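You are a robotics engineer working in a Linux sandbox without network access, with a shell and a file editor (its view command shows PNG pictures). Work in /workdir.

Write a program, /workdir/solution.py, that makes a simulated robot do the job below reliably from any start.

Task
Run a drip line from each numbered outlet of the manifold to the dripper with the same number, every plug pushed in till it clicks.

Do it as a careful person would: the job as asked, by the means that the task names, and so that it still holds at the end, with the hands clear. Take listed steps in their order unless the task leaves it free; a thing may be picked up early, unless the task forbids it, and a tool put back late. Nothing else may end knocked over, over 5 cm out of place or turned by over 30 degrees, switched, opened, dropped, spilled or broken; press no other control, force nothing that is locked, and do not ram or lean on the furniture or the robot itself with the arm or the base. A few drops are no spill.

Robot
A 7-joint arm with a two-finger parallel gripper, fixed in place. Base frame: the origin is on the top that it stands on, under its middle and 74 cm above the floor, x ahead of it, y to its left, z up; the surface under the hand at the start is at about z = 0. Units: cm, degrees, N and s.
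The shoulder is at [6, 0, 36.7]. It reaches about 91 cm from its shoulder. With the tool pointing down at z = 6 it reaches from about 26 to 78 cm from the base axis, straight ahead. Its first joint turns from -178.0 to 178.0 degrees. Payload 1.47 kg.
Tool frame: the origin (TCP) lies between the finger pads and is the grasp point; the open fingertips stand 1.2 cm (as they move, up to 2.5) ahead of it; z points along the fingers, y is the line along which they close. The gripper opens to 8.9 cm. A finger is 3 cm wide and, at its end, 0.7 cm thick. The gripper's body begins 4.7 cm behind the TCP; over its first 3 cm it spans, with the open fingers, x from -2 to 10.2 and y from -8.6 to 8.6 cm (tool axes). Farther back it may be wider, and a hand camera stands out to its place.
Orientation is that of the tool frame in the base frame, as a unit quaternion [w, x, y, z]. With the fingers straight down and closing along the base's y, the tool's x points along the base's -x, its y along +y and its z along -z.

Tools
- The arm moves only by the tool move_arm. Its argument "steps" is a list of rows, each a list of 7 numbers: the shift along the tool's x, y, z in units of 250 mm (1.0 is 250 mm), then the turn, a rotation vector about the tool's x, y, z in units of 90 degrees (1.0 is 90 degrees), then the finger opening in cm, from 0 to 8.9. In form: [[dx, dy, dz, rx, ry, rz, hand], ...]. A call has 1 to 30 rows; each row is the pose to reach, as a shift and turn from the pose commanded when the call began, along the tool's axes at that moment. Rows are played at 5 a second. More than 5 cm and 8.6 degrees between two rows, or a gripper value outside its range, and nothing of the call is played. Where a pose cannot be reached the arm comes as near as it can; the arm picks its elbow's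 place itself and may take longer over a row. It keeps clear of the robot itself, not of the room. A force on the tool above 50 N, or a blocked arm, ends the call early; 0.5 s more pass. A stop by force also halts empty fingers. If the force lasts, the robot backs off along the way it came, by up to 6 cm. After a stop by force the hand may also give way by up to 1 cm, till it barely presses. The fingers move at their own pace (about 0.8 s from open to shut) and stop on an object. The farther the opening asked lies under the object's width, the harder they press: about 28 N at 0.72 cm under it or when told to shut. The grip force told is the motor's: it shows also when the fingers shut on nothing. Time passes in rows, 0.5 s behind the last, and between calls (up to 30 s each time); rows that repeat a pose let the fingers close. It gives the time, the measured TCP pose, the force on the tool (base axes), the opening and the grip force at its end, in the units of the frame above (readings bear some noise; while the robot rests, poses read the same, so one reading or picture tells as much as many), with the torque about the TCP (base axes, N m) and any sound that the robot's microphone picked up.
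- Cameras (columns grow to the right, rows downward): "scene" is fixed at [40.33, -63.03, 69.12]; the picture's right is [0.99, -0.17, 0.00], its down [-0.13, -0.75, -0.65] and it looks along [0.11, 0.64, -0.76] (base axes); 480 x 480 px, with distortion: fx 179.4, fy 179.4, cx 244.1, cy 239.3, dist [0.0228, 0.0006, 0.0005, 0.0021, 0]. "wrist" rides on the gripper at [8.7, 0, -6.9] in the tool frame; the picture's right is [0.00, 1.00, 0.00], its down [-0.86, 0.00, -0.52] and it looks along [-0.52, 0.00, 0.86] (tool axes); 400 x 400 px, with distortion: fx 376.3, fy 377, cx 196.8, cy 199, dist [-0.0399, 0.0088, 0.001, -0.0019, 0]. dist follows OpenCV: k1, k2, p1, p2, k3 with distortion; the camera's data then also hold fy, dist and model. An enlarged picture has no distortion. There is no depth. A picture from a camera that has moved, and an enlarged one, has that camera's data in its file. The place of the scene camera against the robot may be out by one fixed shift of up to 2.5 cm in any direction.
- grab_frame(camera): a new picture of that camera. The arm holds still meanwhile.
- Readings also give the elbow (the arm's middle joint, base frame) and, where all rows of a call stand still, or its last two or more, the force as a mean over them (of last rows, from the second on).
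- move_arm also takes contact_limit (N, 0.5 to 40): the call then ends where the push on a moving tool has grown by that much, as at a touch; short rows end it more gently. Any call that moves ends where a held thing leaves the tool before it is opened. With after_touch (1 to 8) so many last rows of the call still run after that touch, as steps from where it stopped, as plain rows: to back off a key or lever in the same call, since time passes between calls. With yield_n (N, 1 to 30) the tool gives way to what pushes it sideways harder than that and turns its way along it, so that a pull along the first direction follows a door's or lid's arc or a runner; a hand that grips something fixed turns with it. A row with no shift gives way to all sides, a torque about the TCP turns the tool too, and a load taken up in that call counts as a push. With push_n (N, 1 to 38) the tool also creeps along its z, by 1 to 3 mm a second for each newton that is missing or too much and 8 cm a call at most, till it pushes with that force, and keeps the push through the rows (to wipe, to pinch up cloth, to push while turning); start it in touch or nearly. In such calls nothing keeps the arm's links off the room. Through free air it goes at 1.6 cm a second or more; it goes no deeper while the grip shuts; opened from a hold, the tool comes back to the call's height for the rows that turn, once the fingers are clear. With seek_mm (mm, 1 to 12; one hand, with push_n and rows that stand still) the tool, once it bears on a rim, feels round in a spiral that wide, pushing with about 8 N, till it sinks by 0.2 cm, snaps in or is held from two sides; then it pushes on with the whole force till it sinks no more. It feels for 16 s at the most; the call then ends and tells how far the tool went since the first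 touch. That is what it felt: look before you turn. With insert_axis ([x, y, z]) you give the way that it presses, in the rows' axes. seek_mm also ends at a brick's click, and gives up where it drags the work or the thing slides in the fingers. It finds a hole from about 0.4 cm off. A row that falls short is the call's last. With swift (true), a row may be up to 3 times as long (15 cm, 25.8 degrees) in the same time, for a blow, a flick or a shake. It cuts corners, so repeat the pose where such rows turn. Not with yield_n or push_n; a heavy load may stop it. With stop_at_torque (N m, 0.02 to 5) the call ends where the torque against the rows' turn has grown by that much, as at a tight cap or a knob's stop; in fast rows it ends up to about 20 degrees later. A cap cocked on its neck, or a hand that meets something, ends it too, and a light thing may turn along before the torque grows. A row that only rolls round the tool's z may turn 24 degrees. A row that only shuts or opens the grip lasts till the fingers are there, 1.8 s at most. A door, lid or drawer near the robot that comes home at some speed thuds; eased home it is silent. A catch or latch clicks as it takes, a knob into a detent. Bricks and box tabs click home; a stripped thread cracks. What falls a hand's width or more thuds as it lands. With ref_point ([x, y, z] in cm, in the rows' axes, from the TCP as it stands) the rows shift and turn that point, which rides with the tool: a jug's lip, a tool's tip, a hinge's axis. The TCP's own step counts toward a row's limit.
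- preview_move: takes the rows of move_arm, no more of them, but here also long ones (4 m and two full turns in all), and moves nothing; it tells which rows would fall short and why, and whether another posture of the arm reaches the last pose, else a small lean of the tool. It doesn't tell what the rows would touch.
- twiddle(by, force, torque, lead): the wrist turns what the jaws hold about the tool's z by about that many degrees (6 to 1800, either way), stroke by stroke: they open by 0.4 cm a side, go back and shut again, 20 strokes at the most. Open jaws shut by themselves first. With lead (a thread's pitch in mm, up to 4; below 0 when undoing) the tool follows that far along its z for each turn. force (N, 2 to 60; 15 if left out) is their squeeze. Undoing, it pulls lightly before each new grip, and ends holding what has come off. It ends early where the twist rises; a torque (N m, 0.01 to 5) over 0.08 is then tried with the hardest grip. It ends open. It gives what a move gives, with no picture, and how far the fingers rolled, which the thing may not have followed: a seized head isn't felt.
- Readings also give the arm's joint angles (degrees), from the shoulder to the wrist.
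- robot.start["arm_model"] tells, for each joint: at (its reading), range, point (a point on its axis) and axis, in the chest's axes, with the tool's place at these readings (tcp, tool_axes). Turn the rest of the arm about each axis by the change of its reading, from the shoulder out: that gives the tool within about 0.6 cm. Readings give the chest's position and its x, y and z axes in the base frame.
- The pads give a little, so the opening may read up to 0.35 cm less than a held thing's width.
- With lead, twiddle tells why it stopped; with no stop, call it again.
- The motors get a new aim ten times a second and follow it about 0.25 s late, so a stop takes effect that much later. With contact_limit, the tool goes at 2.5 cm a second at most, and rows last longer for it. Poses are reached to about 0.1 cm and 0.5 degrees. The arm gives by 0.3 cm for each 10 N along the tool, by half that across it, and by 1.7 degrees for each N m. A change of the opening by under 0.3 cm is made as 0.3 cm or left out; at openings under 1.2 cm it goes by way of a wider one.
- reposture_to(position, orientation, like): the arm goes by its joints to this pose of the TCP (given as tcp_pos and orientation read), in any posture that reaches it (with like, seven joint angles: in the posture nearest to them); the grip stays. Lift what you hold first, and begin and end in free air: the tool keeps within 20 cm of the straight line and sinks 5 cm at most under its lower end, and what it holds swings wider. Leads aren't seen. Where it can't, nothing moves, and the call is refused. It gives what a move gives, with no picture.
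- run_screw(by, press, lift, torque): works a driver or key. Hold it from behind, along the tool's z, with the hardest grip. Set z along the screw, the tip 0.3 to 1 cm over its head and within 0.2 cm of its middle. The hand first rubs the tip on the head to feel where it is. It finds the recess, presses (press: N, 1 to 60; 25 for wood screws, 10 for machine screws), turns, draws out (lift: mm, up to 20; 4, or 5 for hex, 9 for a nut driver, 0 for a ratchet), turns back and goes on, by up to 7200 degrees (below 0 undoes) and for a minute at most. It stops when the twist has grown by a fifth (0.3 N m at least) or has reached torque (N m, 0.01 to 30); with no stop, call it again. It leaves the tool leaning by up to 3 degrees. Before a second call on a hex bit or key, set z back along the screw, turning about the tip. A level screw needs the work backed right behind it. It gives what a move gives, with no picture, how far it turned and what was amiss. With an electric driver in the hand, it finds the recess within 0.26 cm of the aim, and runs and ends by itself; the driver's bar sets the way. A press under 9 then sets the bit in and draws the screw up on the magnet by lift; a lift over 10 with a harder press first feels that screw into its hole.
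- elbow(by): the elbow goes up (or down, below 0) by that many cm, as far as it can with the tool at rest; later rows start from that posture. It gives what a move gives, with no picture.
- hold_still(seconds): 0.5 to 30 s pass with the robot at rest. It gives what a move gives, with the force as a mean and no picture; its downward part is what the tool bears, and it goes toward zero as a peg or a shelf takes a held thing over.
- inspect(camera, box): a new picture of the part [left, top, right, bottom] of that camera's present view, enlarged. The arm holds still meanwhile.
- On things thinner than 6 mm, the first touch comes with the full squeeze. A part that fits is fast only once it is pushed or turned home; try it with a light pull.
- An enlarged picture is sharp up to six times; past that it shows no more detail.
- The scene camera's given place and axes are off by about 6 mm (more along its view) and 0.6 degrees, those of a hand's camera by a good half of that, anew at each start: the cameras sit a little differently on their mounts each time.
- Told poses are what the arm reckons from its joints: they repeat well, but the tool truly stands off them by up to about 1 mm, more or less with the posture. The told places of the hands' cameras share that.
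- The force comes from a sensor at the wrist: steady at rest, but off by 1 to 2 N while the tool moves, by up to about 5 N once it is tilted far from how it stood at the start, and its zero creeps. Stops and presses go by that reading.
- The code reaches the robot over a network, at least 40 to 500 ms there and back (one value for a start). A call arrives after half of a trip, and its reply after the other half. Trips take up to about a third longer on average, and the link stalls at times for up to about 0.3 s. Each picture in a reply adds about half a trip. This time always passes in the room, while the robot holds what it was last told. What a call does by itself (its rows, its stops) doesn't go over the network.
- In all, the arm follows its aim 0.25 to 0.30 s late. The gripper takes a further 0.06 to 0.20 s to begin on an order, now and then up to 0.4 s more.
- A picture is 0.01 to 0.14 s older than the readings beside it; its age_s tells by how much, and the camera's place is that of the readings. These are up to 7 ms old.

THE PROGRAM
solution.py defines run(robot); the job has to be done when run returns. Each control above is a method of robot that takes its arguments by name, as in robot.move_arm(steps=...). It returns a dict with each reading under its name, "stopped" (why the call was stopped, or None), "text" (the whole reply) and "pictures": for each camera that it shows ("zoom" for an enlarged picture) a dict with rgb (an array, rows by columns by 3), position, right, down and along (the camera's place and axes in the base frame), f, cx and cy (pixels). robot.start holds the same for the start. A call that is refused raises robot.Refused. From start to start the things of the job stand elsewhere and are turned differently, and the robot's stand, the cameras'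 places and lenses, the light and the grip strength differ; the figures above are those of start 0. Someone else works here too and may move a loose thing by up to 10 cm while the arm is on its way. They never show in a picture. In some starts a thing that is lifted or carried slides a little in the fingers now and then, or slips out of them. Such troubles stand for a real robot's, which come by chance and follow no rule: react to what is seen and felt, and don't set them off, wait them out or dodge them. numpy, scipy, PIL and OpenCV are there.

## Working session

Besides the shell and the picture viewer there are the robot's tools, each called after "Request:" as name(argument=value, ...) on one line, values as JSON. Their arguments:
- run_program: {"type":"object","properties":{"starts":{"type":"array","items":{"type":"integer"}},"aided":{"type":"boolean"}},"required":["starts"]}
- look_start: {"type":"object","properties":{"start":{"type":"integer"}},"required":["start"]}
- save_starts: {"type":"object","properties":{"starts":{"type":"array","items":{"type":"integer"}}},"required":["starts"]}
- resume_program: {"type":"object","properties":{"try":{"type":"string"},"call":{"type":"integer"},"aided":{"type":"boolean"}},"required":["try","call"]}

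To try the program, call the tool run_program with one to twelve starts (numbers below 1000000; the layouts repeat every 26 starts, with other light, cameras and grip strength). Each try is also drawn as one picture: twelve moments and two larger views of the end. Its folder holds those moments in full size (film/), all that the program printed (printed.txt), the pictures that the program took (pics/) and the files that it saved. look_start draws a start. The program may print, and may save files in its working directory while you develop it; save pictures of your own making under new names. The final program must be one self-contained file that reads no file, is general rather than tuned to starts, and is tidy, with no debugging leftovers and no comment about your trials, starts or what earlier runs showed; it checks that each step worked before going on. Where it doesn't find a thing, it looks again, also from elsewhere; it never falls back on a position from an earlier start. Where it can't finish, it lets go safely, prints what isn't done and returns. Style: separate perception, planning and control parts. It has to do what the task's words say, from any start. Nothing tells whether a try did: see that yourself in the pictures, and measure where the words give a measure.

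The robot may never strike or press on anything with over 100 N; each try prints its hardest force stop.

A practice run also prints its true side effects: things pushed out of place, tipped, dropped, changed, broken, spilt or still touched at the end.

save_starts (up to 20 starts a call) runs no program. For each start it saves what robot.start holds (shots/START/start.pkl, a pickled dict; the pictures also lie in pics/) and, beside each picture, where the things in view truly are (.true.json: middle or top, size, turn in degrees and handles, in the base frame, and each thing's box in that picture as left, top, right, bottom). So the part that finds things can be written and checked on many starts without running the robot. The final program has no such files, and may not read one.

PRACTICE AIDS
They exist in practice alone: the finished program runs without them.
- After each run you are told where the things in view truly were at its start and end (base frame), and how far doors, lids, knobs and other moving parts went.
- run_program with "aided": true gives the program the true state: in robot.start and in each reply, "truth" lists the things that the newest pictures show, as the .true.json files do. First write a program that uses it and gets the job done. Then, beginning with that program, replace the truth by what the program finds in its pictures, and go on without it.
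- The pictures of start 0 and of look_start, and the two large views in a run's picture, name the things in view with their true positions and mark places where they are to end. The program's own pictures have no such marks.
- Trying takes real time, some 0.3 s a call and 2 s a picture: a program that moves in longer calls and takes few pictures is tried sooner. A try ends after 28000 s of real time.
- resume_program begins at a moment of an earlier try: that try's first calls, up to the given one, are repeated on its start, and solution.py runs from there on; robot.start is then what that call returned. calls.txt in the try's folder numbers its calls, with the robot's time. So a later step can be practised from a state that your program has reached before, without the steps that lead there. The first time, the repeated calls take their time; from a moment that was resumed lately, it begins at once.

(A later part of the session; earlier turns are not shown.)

```bash
cd /workdir && cat src/e_close.py src/f_plan.py
```

```text
# ======================================================================================
# Perception: close range
# ======================================================================================

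def find_hole(view, socket):
    """The middle of the white ring round a socket's hole, or None."""
    step, side = 0.025, np.cross(UP, socket.normal)
    grid = patch_grid(socket.hole, side, UP, 1.0, 1.2, step)
    white = view.sample(grid).min(-1)
    radius = np.hypot(*np.mgrid[-17:18, -17:18]) * step
    ring = np.exp(-((radius - HOLE_RADIUS) / 0.03) ** 2)
    round_it = np.exp(-((np.abs(radius - HOLE_RADIUS) - 0.09) / 0.03) ** 2)
    kernel = (ring / ring.sum() - round_it / round_it.sum()).astype(np.float32)
    score = cv2.matchTemplate(np.minimum(white, 3 * np.median(white)), kernel, cv2.TM_CCORR)
    _, best, _, (column, row) = cv2.minMaxLoc(score)
    if best < 0.3 * np.median(white):
        return None
    ray = unit(grid[row + 17, column + 17] - view.origin)
    return view.origin + ray * ((socket.hole - view.origin) @ ray)


def plug_ends(view, middle, axis):
    """Pixels of the tip and of the tail of the plug between the fingers, or None.

    The tail is sought on the plug's axis alone, where its tube hides any other plug behind it.
    """
    red, green, blue = cv2.GaussianBlur(view.rgb, (0, 0), 1.2).transpose(2, 0, 1)
    mask = ((green > 1.4 * red + 5) & (green > 1.15 * blue)).astype(np.uint8)
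    mask = cv2.morphologyEx(cv2.morphologyEx(mask, cv2.MORPH_OPEN, disc(2)), cv2.MORPH_CLOSE, np.ones((9, 1)))
    scale = view.focal[0] / np.linalg.norm(middle - view.origin)
    column, row = view.project(middle + PLUG_LENGTH / 2 * axis)
    aside = np.abs(np.arange(mask.shape[1]) - column) / scale
    if aside.min() > 0.05:
        return None
    core = np.r_[False, mask[:, aside < 0.07].mean(1) > 0.5, False]
    runs = np.flatnonzero(np.diff(core)).reshape(-1, 2)
    runs = runs[(runs[:, 1] - runs[:, 0] > 1.8 * scale) & (runs[:, 1] > row + 1.5 * scale)]
    if not len(runs):
        return None
    first, last = runs[0]
    _, labels = cv2.connectedComponents(mask * (aside < 0.8))
    rows, columns = np.nonzero(labels == labels[(first + last) // 2, aside < 0.07].max())
    if first == 0 or rows.max() >= len(mask) - 1:
        return None
    tip = np.array([columns[rows > rows.max() - 0.15 * scale].mean(), rows.max() + 0.5])
    return tip, np.array([column, first - 0.5])


@dataclass
class Hold:
    """A plug in the fingers: its middle in the tool frame, and the angle by which its tip hangs down."""
    middle: np.ndarray
    dip: float = 0.0

    @property
    def axis(self):
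        """From the tip to the tail."""
        return heading(self.dip)[[0, 2, 1]] * [1, 1, -1]

    @property
    def tip(self):
        return self.middle - PLUG_LENGTH / 2 * self.axis

    def marks(self):
        """The two points that plug_ends sees."""
        top = np.cross([0.0, 1.0, 0.0], self.axis)
        return np.array([self.tip + TIP_RADIUS * top, self.tip + PLUG_LENGTH * self.axis + TAIL_MARK * top])


def measure_hold(view, taken, touching=None):
    """How the plug sits in the fingers, or None if it isn't seen there.

    One picture leaves the distance open. That follows from how the plug was taken off the table
    or, if its tip is touching a socket's face, from that face.
    """
    ends = plug_ends(view, view.from_tool(taken.middle), view.tool @ taken.axis)
    if ends is None:
        return None

    def misfit(pose):
        hold = Hold(pose[:3], pose[3])
        seen = (view.project(view.from_tool(hold.marks())) - ends).ravel()[[0, 1, 3]] / 1.5
        raised = taken.middle[2] - hold.middle[2] - 1.2 * abs(hold.axis[2])
        doubts = np.array([(hold.middle[0] - taken.middle[0]) / 0.12, raised / 0.1, hold.dip / 4])
        face = 0.0 if touching is None else (view.from_tool(hold.tip) - touching.hole) @ touching.normal / 0.03
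        return np.r_[seen, np.sign(doubts) * np.sqrt(2 * np.log1p(doubts ** 2 / 2)), face]

    fits = [least_squares(misfit, np.r_[taken.middle - up * UP, 0.5], x_scale=[1, 1, 1, 20], max_nfev=60)
            for up in (0.0, 0.8)]
    pose = min(fits, key=lambda fit: fit.cost).x
    return Hold(pose[:3], float(pose[3]))


def tip_miss(view, hold, socket):
    """How far from the hole's middle the plug meets the face that it touches, or None."""
    ends = plug_ends(view, view.from_tool(hold.middle), view.tool @ hold.axis)
    if ends is None:
        return None
    meets = view.on_plane(ends[0], socket.hole, socket.normal) + TIP_RADIUS * view.tool[:, 2]
    return float(np.linalg.norm(meets - socket.hole))


def seat_depth(view, socket):
    """How far the middle of a released plug stands out from its socket, or None if it isn't there."""
    ends = plug_ends(view, socket.out(SEATED_DEPTH), socket.normal)
    if ends is None:
        return None
    top = unit(np.cross(view.tool[:, 1], socket.normal))
    tail = view.on_plane(ends[1], socket.hole + TAIL_MARK * top, top)
    depth = (tail - socket.hole) @ socket.normal - PLUG_LENGTH / 2
    return float(depth) if 0.5 < depth < 2.3 else None

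# ======================================================================================
# Planning: poses
# ======================================================================================

GRIP_DEPTH = 2.0        # a held plug's axis ahead of the TCP
CARRY_HEIGHT = 10.0     # of the TCP: the fingertips pass over plugged-in lines
FREE_HEIGHT = 18.5      # of the TCP: the hand passes over everything
HANG_HEIGHT = 39.0      # of the TCP: a line that is held by one plug hangs clear of the others
OVERVIEW_PLACE = np.array([20.0, 0.0, 50.0])    # from the foot of the row's middle
RELEASE_GAP = 4.4       # wide enough that a springy tube doesn't wedge between the fingers


def reach_left(tcp, axes):
    """By how much the arm could still stretch at this pose."""
    wrist = tcp - WRIST_BACK * axes[:, 2] - SHOULDER
    along = wrist @ axes[:, 2]
    return ARM_LENGTH - np.hypot(along, np.linalg.norm(wrist - along * axes[:, 2]) - WRIST_SIDE)


def camera_pose(eye, axes):
    return eye - axes @ CAMERA_PLACE, axes


def front_pose(target, distance, elevation):
    """A view of a point from the side away from the robot, swung round as far as reach needs."""
    for swing in range(0, 61, 5):
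        axes = tool_axes(-np.sign(target[1]) * swing, 90 - elevation - CAMERA_TILT)
        pose = camera_pose(target - distance * axes @ CAMERA_AXES[:, 2], axes)
        if reach_left(*pose) > 4:
            break
    return pose


def overview_poses(sockets, shift):
    """Three views from one place that pan along the strip of table in front of the sockets."""
    holes = np.array([socket.hole for socket in sockets])
    middle = np.r_[(holes.min(0) + holes.max(0))[:2] / 2, 0.0]
    eye = middle + OVERVIEW_PLACE + shift - 3 * np.sign(middle[1]) * LEFT
    back = np.degrees(np.arctan2(eye[0] - middle[0] + 5, eye[2])) - 21
    pan = np.degrees(np.arctan2(-shift[1], eye[2])) / 2
    return [camera_pose(eye, tool_axes(0, back - CAMERA_TILT, pan + roll)) for roll in (-28, 0, 28)]


def spot_pose(place, yaw):
    """A view from low and right above a place, with the hand turned as it will take hold there."""
    eye = np.r_[place[:2], 28.0]
    for pitch in range(-17, -50, -4):
        tcp, axes = camera_pose(eye, tool_axes(yaw, pitch))
        if reach_left(tcp, axes) > 2:
            break
    else:
        tcp, axes = camera_pose(eye, tool_axes(yaw_of(eye - SHOULDER), -CAMERA_TILT))
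    wrist = (tcp - WRIST_BACK * axes[:, 2] - SHOULDER) * [1, 1, 0]
    return tcp + unit(wrist) * max(0.0, 17 - np.linalg.norm(wrist)), axes


def socket_axes(socket):
    """The hand's orientation at a socket: upright, or rolled about the plug as far as reach needs."""
    for roll in range(0, 40, 2):
        axes = tool_axes(yaw_of(socket.normal), 0, np.sign(socket.hole[1]) * roll)
        if reach_left(socket.out(5.0) - GRIP_DEPTH * axes[:, 2], axes) > 3:
            break
    return axes


def entry_pose(socket, hold, clearance):
    """The pose that puts the held plug on the socket's axis, its tip short of the face."""
    dip = np.clip(hold.dip - np.clip(hold.dip, -1.5, 1.5), -4, 15)
    axes = socket_axes(socket) @ turn_matrix([0, -dip, 0])
    return socket.out(clearance) - axes @ hold.tip, axes


def within_reach(tcp, axes):
    """This pose, moved along the table toward the robot as far as reach needs."""
    while reach_left(tcp, axes) < 2.5 and abs(tcp[1]) > 1:
        tcp = tcp - np.sign(tcp[1]) * LEFT
    return tcp, axes


def hang_path(tcp, axes, place, yaw, face):
    """Poses that lift a line clear of the table, turn the hand to yaw and take it over a place."""
    return [within_reach(np.r_[tcp[:2], 25.0], axes),
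            within_reach(np.array([max(tcp[0], face + 8), tcp[1], HANG_HEIGHT]), tool_axes(yaw)),
            within_reach(np.r_[place[:2], HANG_HEIGHT], tool_axes(yaw))]


def fit_to_enter(hold):
    """Whether a plug held like this can be pushed home before the fingers meet the face."""
    return -1.9 < hold.middle[0] < -0.45 and -0.3 < hold.middle[2] < 2.4 and -12 < hold.dip < 18


# ======================================================================================
# Planning: where to take hold
# ======================================================================================

@dataclass
class Grasp:
    tcp: np.ndarray
    axes: np.ndarray
    gap: float
    blocked: float          # cm² of tubes where the fingers come down; they make for a shallow grip
    hold: Hold = None


def area_under(table, layer, middle, yaw, along, across):
    """The area of a layer within two strips, mirrored about a line through middle."""
    step = 0.1
    a, b = np.arange(along[0], along[1], step), np.arange(across[0], across[1], step)
    points = middle + a[:, None, None] * heading(yaw)[:2] + np.r_[b, -b][None, :, None] * heading(yaw + 90)[:2]
    return float(np.sum(table.at(layer, points) > 0.7)) * step ** 2


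def other_plugs(table, plug):
    green = table.green.copy()
    erase_plug(table, green, plug, 1.0)
    return green


def clutter(table, plug, path):
    """All that lies on the table, but for this plug and this much of its tube."""
    layer = np.maximum(other_plugs(table, plug), table.tube)
    cv2.polylines(layer, [np.rint(table.cell(path)).astype(np.int32)], False, 0, round(1.0 / table.step))
    return layer


def hand_fits(tcp, axes, gap, sockets):
    """Whether the hand, down at the table, keeps off the row of sockets and the plugs in it."""
    for socket in sockets:
        local = socket.normal @ axes
        body = min(-2.2 * local[0], 10.2 * local[0]) - 6.0 * abs(local[1]) - 4.7 * local[2]
        fingers = -1.6 * abs(local[0]) - (gap / 2 + 2.5) * abs(local[1])
        if abs((tcp - socket.hole) @ np.cross(UP, socket.normal)) < 12 and (tcp - socket.hole) @ socket.normal + min(body, fingers) < 0.15:
            return False
        if socket.filled:
            spine = (socket.out(np.linspace(0, 4.5, 10)[:, None]) - tcp) @ axes
            if np.any((np.abs(spine[:, 0]) < 2.3) & (np.abs(spine[:, 1]) < gap / 2 + 3.2)):
                return False
    return True


def plug_pose(middle, yaw, back):
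    """The hand round a lying plug, this far behind its middle, and how it will hold it; or None."""
    for roll in (0, 3, 6):
        axes = tool_axes(yaw, 0, roll * np.sign((middle - SHOULDER[:2]) @ heading(yaw + 90)[:2]))
        hold = Hold(np.array([-back, 0.0, GRIP_DEPTH + 0.025 * roll]))
        tcp = np.r_[middle, PLUG_RADIUS] - axes @ hold.middle
        if reach_left(tcp, axes) > 1.2:
            return tcp, axes, hold
    return None


def plug_grasp(table, plug, sockets):
    """The best way to take a loose plug from above, or None if it is covered or out of the hand's way."""
    if abs(plug.yaw) > 125 or area_under(table, table.tube, plug.middle, plug.yaw, (-1.1, 1.5), (0.05, 0.3)) > 0.1:
        return None
    green, best = other_plugs(table, plug), None
    for gap, back in product((2.3, 1.9), (1.0, 1.2, 0.8, 1.45)):
        pose = plug_pose(plug.middle, plug.yaw, back)
        if pose is None or not hand_fits(*pose[:2], gap, sockets):
            continue
        fingers = ((back - FINGER_WIDTH / 2 - 0.1, back + FINGER_WIDTH / 2 + 0.15), (0.8, gap / 2 + FINGER_THICKNESS + 0.15))
        blocked = area_under(table, table.tube, plug.middle, plug.yaw, *fingers)
        if area_under(table, green, plug.middle, plug.yaw, *fingers) < 0.1 and (best is None or blocked < 0.05 < best.blocked):
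            best = Grasp(*pose[:2], gap, blocked, pose[2])
    return best


def tube_pose(place, yaw, height):
    """Fingertips at this height astride a tube, the hand leaning as far as reach needs; or None."""
    outward = unit(np.r_[place[:2] - SHOULDER[:2], 0.0])
    for lean in range(0, 25, 4):
        axes = tool_axes(yaw, -lean * (outward @ heading(yaw)), 0.3 * lean * (outward @ heading(yaw + 90)))
        tips = np.r_[place[:2], height + 1.5 * abs(axes[2, 0]) + 0.8 * abs(axes[2, 1])]
        tcp = tips - FINGER_REACH * axes[:, 2]
        if reach_left(tcp, axes) > 1.5:
            return tcp, axes
    return None


def tube_blocked(table, layer, place, yaw):
    return area_under(table, layer, place, yaw, (-1.65, 1.7), (0.6, 1.75))


def tube_grasp(table, place, yaw, sockets):
    """The best way to pinch the tube that runs about there, or None."""
    layer, options = np.maximum(table.green, table.tube), []
    for along, aside, turn in product((0.0, -0.8, 0.8), np.arange(-0.9, 0.91, 0.15), range(-24, 25, 6)):
        middle = place + along * heading(yaw)[:2] + aside * heading(yaw + 90)[:2]
        on_tube = area_under(table, table.tube, middle, yaw + turn, (-1.5, 1.5), (0.05, 0.3)) / 1.8
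        blocked = tube_blocked(table, layer, middle, yaw + turn)
        if on_tube > 0.7 and blocked < 0.3:
            options.append((3 * blocked - on_tube + 0.1 * abs(aside) + 0.02 * abs(along), blocked, middle, yaw + turn))
    for _, blocked, middle, direction in sorted(options, key=lambda option: option[0]):
        pose = tube_pose(middle, direction, 0.06)
        if pose and hand_fits(*pose, 1.6, sockets):
            return Grasp(*pose, 1.6, blocked)
    return None


@dataclass
class Pinch:
    """A place on a tube, this far behind the middle of its plug; yaw leads away from the plug."""
    place: np.ndarray
    yaw: float
    behind: float
    cost: float

    @property
    def backward(self):
        """Whether the hand has to stand the other way round."""
        return abs(self.yaw) > 110

    @property
    def hand_yaw(self):
        return wrap(self.yaw + 180 * self.backward)


def best_pinch(scene, plug, sockets, attempts):
    """Where to pinch the tube behind a plug, or None."""
    table, path, pinches = scene.table, scene.path(plug), []
    layer = np.maximum(table.green, table.tube)
    for index in range(3, min(24, len(path) - 2)):
        pinch = Pinch(path[index], yaw_of(path[index + 2] - path[index - 2]), PLUG_LENGTH / 2 + index * TRACE_STEP, 0.0)
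        pose = tube_pose(pinch.place, pinch.hand_yaw, 0.06)
        if pose and hand_fits(*pose, 1.6, sockets):
            blocked = tube_blocked(table, layer, pinch.place, pinch.yaw)
            pinch.cost = 30 * blocked + 0.4 * index + 5 * pinch.backward + 12 * attempts.near(pinch.place)
            pinches.append(pinch)
    return min(pinches, key=lambda pinch: pinch.cost, default=None)


# ======================================================================================
# Planning: what to do next
# ======================================================================================

ARC_DEPTH = 19.0        # a finished line lies within this distance of the sockets' faces
LANDINGS = ((5.0, 19.0), (14.0, 13.0), (9.0, 25.0))     # out and aside, to lower a line from to its socket


class Row:
    """The pairs of sockets in the order of work: from the far end of their row toward the robot.

    Each line is begun at the socket on the far side, so that its free end trails over bare table.
    """

    def __init__(self, pairs):
        holes = np.array([socket.hole for pair in pairs for socket in pair])
        self.face = float(np.median(holes[:, 0]))
        self.way = 1 if holes[:, 1].min() + holes[:, 1].max() < 0 else -1
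        self.pairs = sorted((sorted(pair, key=self.along) for pair in pairs), key=lambda pair: self.along(pair[1]))

    def along(self, socket):
        return self.way * socket.hole[1]

    def partner(self, socket):
        return next(b if a is socket else a for a, b in self.pairs if socket in (a, b))

    def pending(self):
        return [(a, b) for a, b in self.pairs if not (a.filled or b.filled)]

    def begun(self):
        """Sockets that hold a plug while their partners are empty."""
        return [socket for pair in self.pairs for socket in pair if socket.filled and not self.partner(socket).filled]

    def unproven(self):
        """Filled pairs that aren't yet known to be joined by one line."""
        return [(a, b) for a, b in self.pairs if a.filled and b.filled and not (a.proven or b.proven)]

    def buries(self, pair, points):
        """Whether the line between this pair, or one before it, will lie over any of these points."""
        return bool(np.any((points[:, 0] < self.face + ARC_DEPTH) & (self.way * points[:, 1] < self.along(pair[1]) + 3.5)))


class Attempts:
    """What was tried since the last plug went in, so that other ways get their turn."""

    def __init__(self):
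        self.places, self.moves = [], 0

    def add(self, place):
        self.places.append(np.array(place[:2]))

    def near(self, place):
        return sum(np.linalg.norm(place[:2] - other) < 1.5 for other in self.places)


def joined(scene, a, b):
    """Whether the scene shows one line between these two sockets."""
    return scene.plug_in(b) is not None and scene.mate(scene.plug_in(a)) is scene.plug_in(b)


def misrouted(scene, row):
    """Unproven pairs where a line is clearly seen to lead elsewhere."""
    return [pair for pair in row.unproven()
            if all(scene.plug_in(socket) for socket in pair) and not joined(scene, *pair)
            and any(scene.certainty(scene.plug_in(socket)) > 2 for socket in pair)]


@dataclass
class Move:
    """Take a line by this plug, or by a pinch behind it, to a socket or else to a free place."""
    plug: Plug
    cost: float
    socket: Socket = None
    pinch: Pinch = None

    @property
    def place(self):
        return self.pinch.place if self.pinch else self.plug.middle


def plug_cost(scene, plug, sockets, attempts):
    """How hard it is to take a plug where it lies."""
    grasp = plug_grasp(scene.table, plug, sockets)
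    if grasp is None:
        return np.inf
    return 12 * min(grasp.blocked, 1.0) + attempts.near(plug.middle) * (25 if grasp.blocked > 0.1 else 13)


def opening_moves(scene, row, sockets, attempts):
    """Moves toward beginning the next line, the best one first.

    Loose lines that the new one would bury are put aside, but for the one that is used.
    """
    pair, lines, moves = row.pending()[0], scene.loose_lines, []
    in_way = [ends for ends in lines
              if any(row.buries(pair, np.vstack([plug.along(-PLUG_LENGTH / 2), scene.path(plug)])) for plug in ends)]
    for ends in lines:
        buried = any(other is not ends for other in in_way)
        aside = (15 if ends in in_way else 35) + 5 * attempts.moves
        for plug in ends:
            order = 0.02 * row.way * plug.middle[1]
            taking = plug_cost(scene, plug, sockets, attempts) + order
            doubt = 20 * (len(ends) < 2) + 70 * (scene.bend(plug) != row.way)
            moves += [Move(plug, taking + 37 * buried + doubt, pair[0]), Move(plug, taking + aside)]
            pinch = best_pinch(scene, plug, sockets, attempts)
            if pinch:
                moves.append(Move(plug, 4 + pinch.cost + aside + order, pinch=pinch))
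    return sorted((move for move in moves if np.isfinite(move.cost)), key=lambda move: move.cost)


def trailing_pose(socket, side, opening):
    """Middle and yaw of the free plug of a line from this socket, with its legs this far apart."""
    yaw = yaw_of(socket.normal) - side * opening
    return (socket.out(20.0) + 3 * side * LEFT - 19 * heading(yaw))[:2], yaw


def free_end(scene, row, socket):
    """The loose plug on the line that sticks in this socket, or None."""
    mate = scene.mate(scene.plug_in(socket))
    if mate:
        return mate if mate.socket is None else None
    likely, _ = trailing_pose(socket, np.sign(row.partner(socket).hole[1] - socket.hole[1]), 50)
    near = [plug for plug in scene.strays if np.linalg.norm(plug.middle - likely) < 20]
    return min(near, key=lambda plug: np.linalg.norm(plug.middle - likely), default=None)


def closing_moves(scene, row, socket, sockets, attempts):
    """Moves toward finishing the line that sticks in this socket, the best one first."""
    plug = free_end(scene, row, socket)
    if plug is None:
        return []
    moves = [Move(plug, plug_cost(scene, plug, sockets, attempts), row.partner(socket))]
    pinch = best_pinch(scene, plug, sockets, attempts)
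    if pinch and not pinch.backward:
        moves.append(Move(plug, 13 + pinch.cost + 8 * attempts.moves, pinch=pinch))
    return sorted((move for move in moves if move.cost < 45), key=lambda move: move.cost)


# ======================================================================================
# Planning: where to put things down
# ======================================================================================

def parking_place(scene, row, move, yaw):
    """Where the hand lays a loose line, its legs along yaw, so that it is in nobody's way."""
    table, side = scene.table, scene.bend(move.plug)
    layer = clutter(table, move.plug, scene.path(move.plug))
    if scene.mate(move.plug):
        erase_plug(table, layer, scene.mate(move.plug), 1.0)
    layer = cv2.blur(np.maximum(layer * (layer > 0.5), 1 - table.open), (9, 9))
    behind = move.pinch.behind if move.pinch else 1.0
    shape = np.array([(along - behind) * heading(yaw)[:2] + across * heading(yaw + 90)[:2]
                      for along in np.arange(-4.0, 21.1) for across in np.arange(-10.0 if side <= 0 else -4.0, 10.1 if side >= 0 else 4.1)])
    first, last = row.along(row.pairs[0][0]), row.along(row.pairs[-1][1])
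    places = [np.array([x, row.way * y]) for x in row.face + behind + np.arange(6, 25, 2) for y in np.arange(first, last + 25)]

    def cost(place):
        points = place + shape
        outside = ((points[:, 0] < row.face + 1) | (points[:, 0] > row.face + STRIP_DEPTH)
                   | (row.way * points[:, 1] > last + STRIP_BEYOND - 1))
        buried = sum((30 if index == 0 else 2) * row.buries(pair, points) for index, pair in enumerate(row.pending()))
        stretched = max(0.0, 4 - reach_left(np.r_[place, 3.0], tool_axes(0)))
        return (1.5 * table.at(layer, points).sum() + 0.3 * outside.sum() + buried + 10 * stretched
                + 0.1 * abs(place[0] - behind - row.face - 9) + 0.02 * np.linalg.norm(place - move.plug.middle))

    return min(places, key=cost)


def trailing_place(scene, row, socket, move, sockets):
    """Place and yaw for a pinch that lay the free end of this socket's line in the open; or None."""
    table, side = scene.table, np.sign(row.partner(socket).hole[1] - socket.hole[1])
    layer, options = clutter(table, move.plug, scene.path(move.plug)[:32]), []
    for opening in range(25, 76, 5):
        middle, yaw = trailing_pose(socket, side, opening)
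        place = middle + move.pinch.behind * heading(yaw)[:2]
        pose = tube_pose(place, yaw, 0.5)
        if pose and hand_fits(*pose, RELEASE_GAP, sockets) and plug_pose(middle, yaw, 1.0):
            crowded = area_under(table, layer, middle, yaw, (-2.6, 3.2), (0.05, 2.9))
            landing = area_under(table, layer, place, yaw, (-1.8, 1.8), (0.05, 2.0))
            same = max(0.0, 3 - np.linalg.norm(middle - move.plug.middle))
            options.append((5 * crowded + 3 * landing + 2 * same + 0.05 * abs(opening - 60), place, yaw))
    return min(options, key=lambda option: option[0])[1:] if options else None


def resting_place(table, row, tcp, yaw):
    """A free place near the hand to lay a plug down."""
    layer = np.maximum(table.green, table.tube)
    places = [np.array([x, y]) for x in row.face + np.arange(11, 21, 1.5) for y in tcp[1] + np.arange(-9, 9.1, 1.5)]

    def cost(place):
        crowded = area_under(table, layer, place, yaw, (-3.6, 2.2), (0.05, 3.0))
        stretched = max(0.0, 3 - reach_left(np.r_[place, CARRY_HEIGHT], tool_axes(yaw)))
        return 3 * crowded + 10 * stretched + 0.3 * np.linalg.norm(place - tcp[:2])

    return min(places, key=cost)
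```

```bash
cd /workdir && cat src/g_control.py
```

```text
# ======================================================================================
# Control: the arm and its camera
# ======================================================================================

class Setback(Exception):
    """A step didn't work out. The hand is cleared and the table is looked at afresh."""


class Arm:
    """Moves in the base frame, and the latest readings."""

    def __init__(self, robot):
        self.robot, self.gap = robot, WIDE_OPEN
        self.popped = False     # a plug was heard to come loose
        self.read(robot.start)

    def read(self, reply):
        w, x, y, z = reply["orientation"]
        self.tcp, self.axes = np.array(reply["tcp_pos"], float), Rotation.from_quat([x, y, z, w]).as_matrix()
        self.force = np.array(reply.get("mean force") or reply["contact_force"], float)
        self.opening, self.joints = reply["finger_gap"], reply["joint angles"]
        self.heard, self.stopped = str(reply.get("heard") or ""), reply["stopped"]
        self.popped |= "pop" in self.heard

    def follow(self, poses, gap=None, stride=4.5, rest=0, limit=None):
        """Go through (tcp, axes) poses, reckoned from the measured one. False if stopped on the way."""
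        self.gap = self.gap if gap is None else gap
        way = [(self.tcp, self.axes)]
        for tcp, axes in poses:
            start, turned = way[-1]
            turn = turn_vector(axes @ turned.T)
            count = max(1, int(np.ceil(max(np.linalg.norm(tcp - start) / stride, np.linalg.norm(turn) / 8))))
            way += [(start + (tcp - start) * k / count, turn_matrix(turn * k / count) @ turned) for k in range(1, count + 1)]
        way += [way[-1]] * rest
        options = {} if limit is None else {"contact_limit": limit}
        for first in range(0, len(way) - 1, 30):
            start, turned = way[first]
            rows = [[*((tcp - start) @ turned / 25), *(turn_vector(turned.T @ axes) / 90), self.gap]
                    for tcp, axes in way[first + 1:first + 31]]
            self.read(self.robot.move_arm(steps=np.array(rows).tolist(), **options))
            if self.stopped:
                return False
        return True

    def shift(self, move, turn=(0.0, 0.0, 0.0), **options):
        return self.follow([(self.tcp + move, turn_matrix(turn) @ self.axes)], **options)

    def settle(self, tcp, axes, limit=None):
        """Correct what is left of the way to a pose. False if it isn't reached."""
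        for _ in range(3):
            if np.linalg.norm(tcp - self.tcp) < 0.11 and np.linalg.norm(turn_vector(axes @ self.axes.T)) < 0.6:
                break
            if not self.follow([(tcp, axes)], rest=1, limit=limit):
                return False
        return np.linalg.norm(tcp - self.tcp) < 0.3

    def set_gap(self, gap):
        self.shift(np.zeros(3), gap=gap)

    def fly(self, tcp, axes, gap=None):
        """Go straight through free air."""
        if not self.follow([(tcp, axes)], gap, rest=1):
            raise Setback("the arm was stopped in free air")

    def swing(self, tcp, axes):
        """Go by the joints to a pose in free air, into the plain posture: elbow up, arm in one plane."""
        bearing = yaw_of(tcp - SHOULDER)
        try:
            self.read(self.robot.reposture_to(
                position=tcp.tolist(), orientation=np.roll(Rotation.from_matrix(axes).as_quat(), 1).tolist(),
                like=[bearing, 10, 0, 120, 0, 40, bearing - yaw_of(axes[:, 0])]))
        except self.robot.Refused:
            self.fly(tcp, axes)

    def travel(self, tcp, axes, gap=WIDE_OPEN):
        """Take the empty hand over everything to a pose."""
        if self.tcp[2] < FREE_HEIGHT - 1 or self.gap != gap:
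            self.fly(np.r_[self.tcp[:2], max(self.tcp[2], FREE_HEIGHT)], self.axes, gap)
        self.swing(np.r_[tcp[:2], max(tcp[2], FREE_HEIGHT)], axes)
        if np.linalg.norm(tcp - self.tcp) > 0.2:
            self.fly(tcp, axes)


class Camera:
    """The hand camera."""

    def __init__(self, robot, arm):
        self.robot, self.arm, self.mount = robot, arm, np.zeros(3)

    def picture(self):
        return self.robot.grab_frame(camera="wrist")["pictures"]["wrist"]

    def view(self):
        return View(self.picture(), self.mount)

    def zoom(self, points):
        """An enlarged view that just holds these points, as far as they are in sight."""
        axes = self.arm.axes @ CAMERA_AXES
        told = dict(self.robot.start["pictures"]["wrist"], position=self.arm.tcp + self.arm.axes @ CAMERA_PLACE,
                    right=axes[:, 0], down=axes[:, 1], along=axes[:, 2])
        pixels, size = View(told, self.mount).project(points), len(told["rgb"])
        side = int(np.clip(np.ptp(pixels, axis=0).max(), 70, size))
        left, top = np.clip((pixels.min(0) + pixels.max(0) - side) / 2, 0, size - side).astype(int).tolist()
        reply = self.robot.inspect(camera="wrist", box=[left, top, left + side, top + side])
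        return View(reply["pictures"]["zoom"], self.mount)

    def between_fingers(self):
        """The held plug and what is just ahead of it."""
        return self.zoom(self.arm.tcp + np.array([[2.8, 0, GRIP_DEPTH], [-8.5, 0, GRIP_DEPTH]]) @ self.arm.axes.T)


# ======================================================================================
# Control: handling plugs and tubes
# ======================================================================================

TOUCH_LIMIT = 8.0       # stops the hand on its way down
TUG_LIMIT = 7.0         # stops a carry when the line catches
PUSH_LIMIT = 34.0       # about where a plug slides in the fingers
SEAT_GAP = 2.1


class Hand:
    """Skills. Each checks its outcome and raises Setback where it fails."""

    def __init__(self, arm, camera, sockets):
        self.arm, self.camera, self.sockets = arm, camera, sockets

    def take(self, grasp, widths):
        """Come down on a grasp and close; widths is the range that the opening then has to lie in."""
        arm = self.arm
        above = grasp.tcp + [0, 0, CARRY_HEIGHT - 1.0 - grasp.tcp[2]]
        if not (arm.follow([(above + 2 * UP, grasp.axes), (above, grasp.axes)], grasp.gap, rest=1) and arm.settle(above, grasp.axes)):
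            raise Setback("the hand didn't get over its grip")
        arm.follow([(grasp.tcp, grasp.axes)], stride=0.5, rest=1, limit=TOUCH_LIMIT)
        short = arm.tcp[2] - grasp.tcp[2]
        if short > 0.62:
            raise Setback("the fingers met something on their way down")
        arm.set_gap(0.0)
        if not widths[0] < arm.opening < widths[1]:
            raise Setback(f"the fingers closed to {arm.opening} cm, which isn't what was to be taken")
        return short if short > 0.15 else 0.0

    def take_plug(self, grasp):
        return Hold(grasp.hold.middle + self.take(grasp, (1.05, 1.5)) * UP)

    def take_tube(self, grasp):
        self.take(grasp, (0.25, 0.8))

    @property
    def holding(self):
        return self.arm.gap == 0 and self.arm.opening > 0.2

    def carry(self, poses, stride=4.5, limit=TUG_LIMIT):
        opening = self.arm.opening
        if not self.arm.follow(poses, stride=stride, rest=1, limit=limit):
            raise Setback(f"the carry ended early ({self.arm.stopped})")
        if self.arm.opening < 0.75 * opening:
            raise Setback("the line slipped out of the fingers")

    def hang(self, place, yaw):
        """Lift the held line clear of the table and take it over a place."""
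        arm = self.arm
        poses = hang_path(arm.tcp, arm.axes, place, yaw, np.median([socket.hole[0] for socket in self.sockets]))
        self.carry(poses)
        if abs(arm.joints[2]) > 45:
            arm.swing(*poses[-1])
            self.carry(poses[-1:] * 5)

    def lay_out(self, taken, socket, side, landing):
        """Lower a loose line toward a socket from one side, so that its free end is left lying there."""
        tcp, axes = entry_pose(socket, taken, 1.2)
        self.hang(tcp + landing[0] * socket.normal + landing[1] * side * LEFT, 0.0)
        self.carry([(np.r_[(tcp + 2.5 * socket.normal + 3 * side * LEFT)[:2], CARRY_HEIGHT + 3], axes)], stride=1.5, limit=None)

    def park(self, place, yaw, hand_yaw, side):
        """Lay a loose line down at a place, its legs along yaw."""
        self.hang(place + (3 * heading(yaw) + 3 * side * heading(yaw + 90))[:2], hand_yaw)
        self.carry([(np.r_[place, CARRY_HEIGHT], tool_axes(hand_yaw))], stride=1.5, limit=None)
        self.clear()

    def drag(self, place, yaw):
        """Take the pinched tube over the other lines to a place."""
        arm = self.arm
        tcp, axes = tube_pose(place, yaw, 0.5)
        self.carry([(arm.tcp + 7 * UP, arm.axes), (tcp + 6.5 * UP, axes)])
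        self.clear()

    def bring(self, taken, socket):
        """Carry the held plug over the other lines and lower it in front of a socket."""
        arm = self.arm
        tcp, axes = entry_pose(socket, taken, 1.2)
        over = np.r_[tcp[:2], CARRY_HEIGHT]
        lifted = np.r_[arm.tcp[:2], CARRY_HEIGHT]
        backed = lifted + socket.normal * max(0.0, (over - lifted) @ socket.normal + 2)
        self.carry([(lifted, arm.axes), (backed, arm.axes), (over + 2 * socket.normal, axes), (over, axes), (tcp, axes)])

    def enter(self, taken, socket):
        """Put the held plug's tip into the hole. Gives the force reading of the free hand."""
        arm = self.arm
        view = self.camera.between_fingers()
        hold, hole = measure_hold(view, taken), find_hole(view, socket)
        if hole is not None:
            socket.hole = hole
        for _ in range(4):
            if hold is None or not fit_to_enter(hold):
                raise Setback("the plug doesn't sit well in the fingers")
            tcp, axes = entry_pose(socket, hold, 0.35)
            tcp, turn = tcp - view.tcp, turn_vector(axes @ view.tool.T)
            if view.from_tool(hold.tip) @ socket.normal < socket.out(0.3) @ socket.normal:
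                arm.shift(0.8 * socket.normal, stride=0.4)
                tcp -= 0.8 * socket.normal
            arm.shift(tcp, turn, stride=0.4, rest=2)
            idle = arm.force
            for step in (0.45, 0.25, 0.25, 0.25, 0.25, 0.3, 0.3):
                arm.shift(-step * socket.normal, stride=0.25, rest=2)
                if (arm.force - idle) @ socket.normal > 2.5:
                    break
            view = self.camera.between_fingers()
            miss = tip_miss(view, hold, socket)
            if miss is not None and miss < 0.18:
                return idle
            hold = measure_hold(view, taken, touching=socket)
        raise Setback("the plug didn't find its hole")

    def drive(self, socket, idle, way):
        """Push (way -1) or pull (way 1) along the socket's axis, giving way to side loads.

        The arm bends under the load, so each step also turns the hand back to how it stood.
        Ends with the load taken off. True if a click was heard.
        """
        arm = self.arm
        start, axes = arm.tcp, arm.axes
        moved, turned, clicked = np.zeros(3), np.zeros(3), False
        for _ in range(20):
            load = arm.force - idle
            aside = load - (load @ socket.normal) * socket.normal
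            move, turn = 0.25 * way * socket.normal + 0.017 * aside, 0.8 * turn_vector(axes @ arm.axes.T)
            arm.shift(move, turn, stride=0.3, rest=2)
            moved, turned, gone = moved + move, turned + turn, arm.tcp - start
            clicked = "snap" in arm.heard or "click" in arm.heard
            depth = way * gone @ socket.normal
            strayed = np.linalg.norm(gone - way * depth * socket.normal) > 0.55
            if (clicked and way < 0) or arm.stopped or strayed or depth > 1.9 or np.linalg.norm(arm.force - idle) > PUSH_LIMIT:
                break
        if not arm.stopped:
            arm.shift(gone - moved, turn_vector(arm.axes @ axes.T) - turned, stride=0.5, rest=1)
        return clicked

    def push_home(self, socket, idle):
        """Push the entered plug until it clicks, let go and look how it sits."""
        socket.filled = True
        heard = self.drive(socket, idle, -1)
        self.arm.set_gap(SEAT_GAP)
        depth = seat_depth(self.camera.between_fingers(), socket)
        socket.pushes += 1
        if depth is None:
            socket.clicked = heard
        else:
            socket.clicked = (heard or socket.pushes > 1) and depth < SEATED_DEPTH + (0.5 if heard else 0.3)
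        self.rise()

    def grip_in_socket(self, socket):
        """Take hold of a plug that sticks in a socket. Gives the force reading of the free hand."""
        arm, axes = self.arm, socket_axes(socket)
        tcp = socket.out(SEATED_DEPTH + (1.0 if socket.clicked else 1.5)) - GRIP_DEPTH * axes[:, 2]
        above = tcp - 5 * axes[:, 2]
        arm.travel(above + 4 * UP, axes, SEAT_GAP + 0.3)
        if not (arm.follow([(above, axes)], rest=1) and arm.settle(above, axes)
                and arm.follow([(tcp, axes)], stride=0.5, rest=2, limit=TOUCH_LIMIT)):
            raise Setback("the hand didn't get round the plug in the socket")
        idle = arm.force
        arm.set_gap(0.0)
        if not 1.05 < arm.opening < 1.5:
            socket.pushes += 1
            raise Setback("the fingers didn't get the plug in the socket")
        return idle

    def unplug(self, socket):
        """Pull a plug out of its socket and keep it in the fingers."""
        arm, popped = self.arm, self.arm.popped
        self.drive(socket, self.grip_in_socket(socket), 1)
        arm.popped = popped
        if arm.opening < 1.05 or (arm.tcp - socket.hole) @ socket.normal < SEATED_DEPTH + 2.3:
            socket.clicked = False
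            raise Setback("the plug didn't come out")
        socket.empty()
        self.carry([(arm.tcp + 1.5 * socket.normal, arm.axes)])
        return Hold(np.array([-1.1, 0.0, GRIP_DEPTH]))

    def lay_down(self, place):
        """Take what is held to a place, as far as its line allows, and leave it there."""
        arm = self.arm
        away = arm.tcp + 1.5 * arm.axes[:, 0]
        arm.follow([(away, arm.axes), (np.r_[away[:2], max(away[2], CARRY_HEIGHT)], arm.axes),
                    (np.r_[place, CARRY_HEIGHT], arm.axes)], limit=TUG_LIMIT)
        self.clear()

    def rise(self):
        """Lift the open hand straight off the table, and give slack to any line that catches on it."""
        arm, idle = self.arm, self.arm.force
        for _ in range(6):
            off = arm.tcp - 3 * arm.axes[:, 2] + [0.2, 0, 0]
            if off[2] > FREE_HEIGHT or arm.follow([(off, arm.axes), (np.r_[off[:2], FREE_HEIGHT], arm.axes)], limit=TUG_LIMIT):
                return
            pull = (arm.force - idle) * [1, 1, 0]
            arm.shift(2.5 * pull / max(np.linalg.norm(pull), 0.5), limit=TUG_LIMIT)

    def clear(self):
        """Lower whatever is held, let go and lift the hand."""
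        arm = self.arm
        if self.holding and arm.tcp[2] > 3.4:
            arm.follow([(np.r_[arm.tcp[:2], 3.1], arm.axes)], stride=0.5, limit=0.6 * TOUCH_LIMIT)
        if arm.gap == 0:
            arm.set_gap(RELEASE_GAP if hand_fits(arm.tcp, arm.axes, RELEASE_GAP, self.sockets) else SEAT_GAP)
        self.rise()
```

```bash
cd /workdir && cat src/h_job.py; cat build.sh dev.py t4.py
```

```text
# ======================================================================================
# The job
# ======================================================================================

MOST_STEPS = 60


class Job:
    def __init__(self, robot):
        self.robot = robot
        self.arm = Arm(robot)
        self.camera = Camera(robot, self.arm)
        self.sockets, self.single = [], []
        self.hand = Hand(self.arm, self.camera, self.sockets)
        self.row = self.scene = None
        self.attempts = Attempts()
        self.restarts = 0       # of the line that is being run
        self.checked = False

    # ---- looking ---------------------------------------------------------------------

    def scan_labels(self, depth, distance, elevation):
        """Pictures along the row of sockets, from the middle out to where the labels end."""
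        pictures, seen = [], []
        for way in (1, -1):
            for y in np.arange(6.0, 80.0, 12.0) * way:
                self.arm.fly(*front_pose(np.array([depth, y, 7.0]), distance, elevation), WIDE_OPEN)
                pictures.append(self.camera.picture())
                seen += [label.place[1] for label in find_labels(View(pictures[-1], self.camera.mount))]
                if seen and way * y > max(way * place for place in seen) + 5 and abs(y) > 6:
                    break
        return pictures

    def calibrate(self, y):
        """Find where the camera truly sits by looking at the fingertips over the bare table."""
        views = []
        for x, aside in ((56, 0), (60, 4), (53, -5), (63, -2), (58, 8)):
            self.arm.fly(*camera_pose(np.array([x, y + aside, 45.0]), tool_axes(0, -CAMERA_TILT)), MARK_GAP)
            views.append(self.camera.view())
            error = mount_from_fingers(views) if len(views) > 2 else None
            if error is not None:
                self.camera.mount = self.camera.mount + error
                return

    def find_sockets(self):
        """Read the labels and pair them up, looking again from elsewhere while any is single."""
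        self.arm.travel(*front_pose(np.array([32.0, 6.0, 7.0]), 45, 55))
        pictures = []
        for attempt, scan in enumerate(((32, 30, 43), (28, 36, 50), (40, 30, 48))):
            pictures += self.scan_labels(*scan)
            if attempt == 0:
                places = [label.place[1] for picture in pictures for label in find_labels(View(picture, 0))]
                self.calibrate(np.median(places) if places else 0.0)
            sockets = locate_sockets([label for picture in pictures for label in find_labels(View(picture, self.camera.mount))])
            pairs = pair_sockets(sockets)
            self.sockets[:] = [socket for pair in pairs for socket in pair]
            self.single = [socket for socket in sockets if socket not in self.sockets]
            if pairs and not self.single:
                break
        if not pairs:
            raise Setback("no sockets with matching numbers were found")
        self.row = Row(pairs)

    def overview(self, shift):
        """Look over the table in three pictures from one place."""
        poses = overview_poses(self.sockets, np.array(shift))
        if self.arm.tcp[1] < poses[1][0][1]:
            poses.reverse()
        self.arm.travel(*poses[0])
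        views = []
        for tcp, axes in poses:
            if views:
                self.arm.fly(tcp, axes)
            corners = CAMERA_PLACE + 40 * np.array([[-0.38, -0.36, 1], [0.38, 0.4, 1]]) @ CAMERA_AXES.T
            views.append(self.camera.view() if len(views) == 1 else self.camera.zoom(tcp + corners @ axes.T))
        return read_scene(views, self.sockets, self.row.pairs)

    def doubts(self, scene):
        """What speaks against acting on this scene, as a number; 0 if nothing does."""
        row = self.row
        unseen = sum(socket.filled and scene.plug_in(socket) is None for socket in self.sockets)
        unjoined = sum(not joined(scene, *pair) for pair in row.unproven())
        unsure = sum(max(0.0, 1 - scene.certainty(scene.plug_in(socket)) / 3) for socket in row.begun())
        idle = bool(row.pending() and not row.begun() and not scene.loose_lines)
        return 4 * unseen + 3 * unjoined + 2 * unsure + 20 * idle

    def look(self):
        """Keep the clearest scene out of as many overviews as it takes."""
        scenes = []
        for shift in ((0, 0, 0), (5, 10, -2), (3, -10, 2)):
            scenes.append(self.overview(shift))
            if self.doubts(scenes[-1]) == 0:
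                break
        self.scene = min(scenes, key=self.doubts)

    def look_closely(self, place, yaw):
        self.arm.travel(*spot_pose(place, yaw))
        corners = np.r_[place[:2], PLUG_RADIUS] + np.array([[x, y, 0] for x in (-4.5, 4.5) for y in (-4.5, 4.5)])
        return read_spot(self.camera.zoom(corners), place, self.sockets)

    def holds_plug(self, socket):
        table = self.look_closely(socket.out(3.0), 0.0)
        return find_seated_plug(table, table.green, socket) is not None

    def find_grasp(self, move):
        """From a close look, how to take hold for a move; or None."""
        if move.pinch:
            pinch = move.pinch
            return tube_grasp(self.look_closely(pinch.place, pinch.hand_yaw), pinch.place, pinch.hand_yaw, self.sockets)
        table = self.look_closely(move.plug.middle, move.plug.yaw)
        plug = find_again(table, move.plug)
        if plug is None:
            raise Setback("the plug isn't where it was")
        return plug_grasp(table, plug, self.sockets)

    # ---- acting ----------------------------------------------------------------------

    def plug_in(self, taken, socket):
        """Take the held plug to a socket and push it home."""
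        partner = self.row.partner(socket)
        if not partner.filled:
            self.hand.lay_out(taken, socket, self.row.way, LANDINGS[self.restarts % len(LANDINGS)])
        self.hand.bring(taken, socket)
        idle = self.hand.enter(taken, socket)
        self.attempts = Attempts()
        if partner.filled:
            socket.proven, self.restarts = self.scene.certainty(self.scene.plug_in(partner)) > 5, 0
        self.hand.push_home(socket, idle)

    def put_aside(self, move):
        """Take the held line, whose other end is loose, to a free place."""
        hand_yaw = yaw = 0.0
        if move.pinch and move.pinch.backward:
            hand_yaw, yaw = 100 * np.sign(move.pinch.hand_yaw), -80 * np.sign(move.pinch.hand_yaw)
        self.hand.park(parking_place(self.scene, self.row, move, yaw), yaw, hand_yaw, self.scene.bend(move.plug))

    def put_down(self):
        """Let go of whatever is held, at a free place nearby, and lift the hand."""
        if self.hand.holding and self.arm.tcp[2] > 4:
            self.hand.lay_down(resting_place(self.scene.table, self.row, self.arm.tcp, yaw_of(self.arm.axes[:, 0])))
        else:
            self.hand.clear()

    def take_out(self, socket):
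        """Unplug a line and put it where it can be begun afresh."""
        plug = self.scene.plug_in(socket)
        mate = self.scene.mate(plug)
        self.hand.unplug(socket)
        self.attempts, self.restarts = Attempts(), self.restarts + 1
        if plug is None or (mate and mate.socket):
            self.put_down()
        else:
            self.put_aside(Move(plug, 0.0))

    def finish_plug(self, socket):
        """See to a plug that hasn't clicked: push it again or, after some tries, enter it anew."""
        if not self.holds_plug(socket):
            socket.empty()
        elif socket.pushes % 4 == 3:
            self.hand.push_home(socket, self.hand.enter(self.hand.unplug(socket), socket))
        else:
            self.hand.push_home(socket, self.hand.grip_in_socket(socket))

    def perform(self, move, anchor):
        """Make a move with a line that is loose, or sticks in the anchor. False if it can't be taken so."""
        self.attempts.add(move.place)
        goal = trailing_place(self.scene, self.row, anchor, move, self.sockets) if anchor and move.pinch else ()
        grasp = None if goal is None else self.find_grasp(move)
        if grasp is None:
            self.attempts.add(move.place)
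            return False
        if move.socket:
            self.plug_in(self.hand.take_plug(grasp), move.socket)
            return True
        self.attempts.moves += 1
        (self.hand.take_tube if move.pinch else self.hand.take_plug)(grasp)
        if anchor:
            self.hand.drag(*goal)
        else:
            self.put_aside(move)
        return True

    def advance(self):
        """Plug in one more end, or else make that possible."""
        anchor = next(iter(self.row.begun()), None)
        if anchor:
            moves = closing_moves(self.scene, self.row, anchor, self.sockets, self.attempts)
            if not moves:
                return self.take_out(anchor)
        else:
            moves = opening_moves(self.scene, self.row, self.sockets, self.attempts)
        if not (moves and self.perform(moves[0], anchor)):
            raise Setback("no line could be taken")

    def all_seated(self):
        """Whether the plugs that clicked are still in place. Marks those that aren't, or may not be."""
        gone = [socket for socket in self.sockets
                if socket.filled and self.scene.plug_in(socket) is None and not self.holds_plug(socket)]
        doubtful = [socket for socket in self.sockets if socket.filled and self.arm.popped and not gone]
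        for socket in gone:
            socket.empty()
            self.row.partner(socket).proven = False
        for socket in doubtful:
            socket.clicked, socket.pushes = False, 1
        self.arm.popped = False
        return not gone and not doubtful

    def step(self):
        """Do the next thing. False once a look shows that nothing is left."""
        for socket in self.sockets:
            if socket.filled and not socket.clicked:
                self.finish_plug(socket)
                return True
        self.look()
        if not self.all_seated():
            return True
        for a, b in self.row.unproven():
            b.proven = joined(self.scene, a, b) and self.scene.certainty(self.scene.plug_in(b)) > 6
        wrong = misrouted(self.scene, self.row)
        if wrong:
            self.take_out(wrong[0][1])
        elif all(socket.clicked for socket in self.sockets):
            return False
        else:
            self.advance()
        return True

    def run(self):
        for _ in range(MOST_STEPS):
            try:
                self.put_down()
                if self.row is None:
                    self.find_sockets()
                elif not self.step():
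                    self.checked = True
                    return
            except (Setback, self.robot.Refused) as setback:
                print(f"Setback: {setback}.")
        self.put_down()

    def report(self):
        for a, b in self.row.pairs if self.row else []:
            print(f"The line with the {a.colour} number is", "done." if a.clicked and b.clicked else "NOT done.")
        for socket in self.single:
            print(f"NOT done: no partner was found for the socket with the {socket.colour} number.")
        if not self.checked:
            print("NOT done: no last look showed all lines in place.")


def run(robot):
    job = Job(robot)
    job.run()
    job.report()
#!/bin/bash
cd /workdir; cat src/[a-y]_*.py > sol.py
python3 -c "import sol" || exit 1
if [ "$1" = final ]; then cp sol.py solution.py; elif [ "$1" = dev ]; then cat sol.py dev.py > solution.py; fi


# ---------------- development wrapper ----------------
import pickle, sys, time, traceback
np.set_printoptions(precision=2, suppress=True, linewidth=200)
class Rec:
    def __init__(s, robot):
        s._r = robot; s.start = robot.start; s.Refused = robot.Refused; s.log = [('start', {}, robot.start)]; s.t = 0
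    def __getattr__(s, name):
        def call(**kw):
            try: r = getattr(s._r, name)(**kw)
            except s.Refused as e: print('   [%d] REFUSED' % len(s.log), name, e); s.log.append(('refused', kw, {})); raise
            s.log.append((name, kw, r)); s.t = r.get('time_s', s.t)
            if r.get('stopped'): print('   [%d] STOP %s' % (len(s.log) - 1, r['stopped'][:45]), r.get('tcp_pos'), r.get('contact_force'))
            if r.get('heard'): print('   [%d] heard' % (len(s.log) - 1), r['heard'], r.get('contact_force'))
            return r
        return call
def spy(owner, name, show):
    f = getattr(owner, name) if owner else globals()[name]
    def g(*a, **k):
        r = f(*a, **k)
        try: print('   [%d] %s' % (len(REC.log) - 1, name), show(r, *a))
        except Exception as e: print('spy', name, e)
        return r
    setattr(owner, name, g) if owner else globals().__setitem__(name, g)
def install_spies():
    spy(None, 'mount_from_fingers', lambda r, *a: r)
    spy(None, 'locate_sockets', lambda r, *a: (''.join(s.colour[0] for s in r), np.array([s.hole[1] for s in r]), r[0].hole))
    spy(None, 'read_scene', lambda r, v, so, pa: ('t=%d' % REC.t, len(r.plugs), [round(l.cost, 1) for l in r.lines], [round(float(r.certainty(p)), 1) for p in r.plugs if p.socket]))
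    spy(None, 'find_again', lambda r, *a: r and (r.middle, round(float(r.yaw)), round(r.cover, 2), r.middle - a[1].middle))
    mv = lambda m: '%s %s %s %.0f' % ('in' if m.socket else 'pinch' if m.pinch else 'park', m.place.round(), round(m.plug.yaw), m.cost)
    spy(None, 'opening_moves', lambda r, *a: [mv(m) for m in r[:3]])
    spy(None, 'closing_moves', lambda r, sc, row, so, *a: ([mv(m) for m in r[:3]], r and (r[0].plug.middle - so.hole[:2]).round(1)))
    spy(None, 'parking_place', lambda r, *a: r)
    spy(None, 'trailing_place', lambda r, *a: r)
    spy(None, 'tube_grasp', lambda r, *a: r and (r.tcp, r.blocked))
    spy(None, 'measure_hold', lambda r, v, t, *a: r and (r.middle, r.middle - t.middle, round(r.dip, 1)))
    spy(None, 'find_hole', lambda r, v, s: r if r is None else (s.colour, r, r - s.hole))
    spy(None, 'tip_miss', lambda r, *a: r and round(r, 2))
    spy(None, 'seat_depth', lambda r, *a: r and round(r, 2))
    spy(Job, 'holds_plug', lambda r, j, s: (s.colour, s.hole[1], r))
    spy(None, 'resting_place', lambda r, *a: r)
    spy(Hand, 'take', lambda r, h, g, w: (g.tcp, g.gap, round(g.blocked, 2), 'short', round(float(r), 2), h.arm.opening))
run_plain = run
MOST_STEPS = 26
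def run(robot):
    global REC
    REC = Rec(robot); out = sys.stdout; sys.stdout = open('out.txt', 'w', buffering=1); install_spies(); t = time.process_time()
    try: run_plain(REC)
    except Exception: print(traceback.format_exc())
    finally:
        print('cpu %.0f calls %d' % (time.process_time() - t, len(REC.log)))
        pickle.dump(REC.log, open('log.pkl', 'wb')); sys.stdout = out
        T = open('out.txt').read()
        print('done', T.count('is done'), 'setbacks', T.count('Setback:'), 'pinches', T.count('] tube_grasp'), 'parks', T.count('] parking_place'), 'EXC' if 'Traceback' in T else '')
from rp import *
import re, glob
# every measure_hold / tip_miss with the truth beside it
for d in sorted(glob.glob('runs/018_start*')):
    d=d[5:]; log=pickle.load(open(f'runs/{d}/log.pkl','rb')); T=open(f'runs/{d}/out.txt').read().split('\n')
    for k,l in enumerate(T):
        m=re.match(r'\s+\[(\d+)\] measure_hold \(array\(\[(.*?)\]\).*, (\S+)\)$',l)
        if not m: continue
        i=int(m[1]); r=log[i][2]; v=View(r['pictures']['zoom'],0)
        t=min([t for t in r['truth'] if 'plug' in t['name']],key=lambda t:np.linalg.norm(np.array(t['centre'])-v.tcp))
        loc=(np.array(t['centre'])-v.tcp)@v.tool
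        est=np.array([float(x) for x in m[2].split(',')])
        snap=next((x for x in T[k+1:k+7] if 'snap' in x or 'seat_depth' in x or 'Setback' in x),'')
        if abs(float(m[3]))>2 or 'snap' not in snap or abs(est[2]-loc[2])>0.15: print(d[4:],i,'est',est,m[3],'true',loc,'tilt',t['tilt'],'yaw',t['yaw'],snap.strip()[:45])
L=Log('018_start0'); L5=Log('018_start5'); L7=Log('018_start7')
mont([L.view(i).rgb.astype(np.uint8) for i in (151,154,167)]+[L5.view(i).rgb.astype(np.uint8) for i in (194,197,212)]+[L7.view(i).rgb.astype(np.uint8) for i in (278,282,301)],'v/a.png',3,size=400)
for LL,ii in ((L,(154,167)),(L5,(197,212)),(L7,(282,301))):
  for i in ii:
    v=LL.view(i); t=min([t for t in LL.log[i][2]['truth'] if 'plug' in t['name']],key=lambda t:np.linalg.norm(np.array(t['centre'])-v.tcp)); print(i,t['centre'],t['tilt'],t['yaw'])
```

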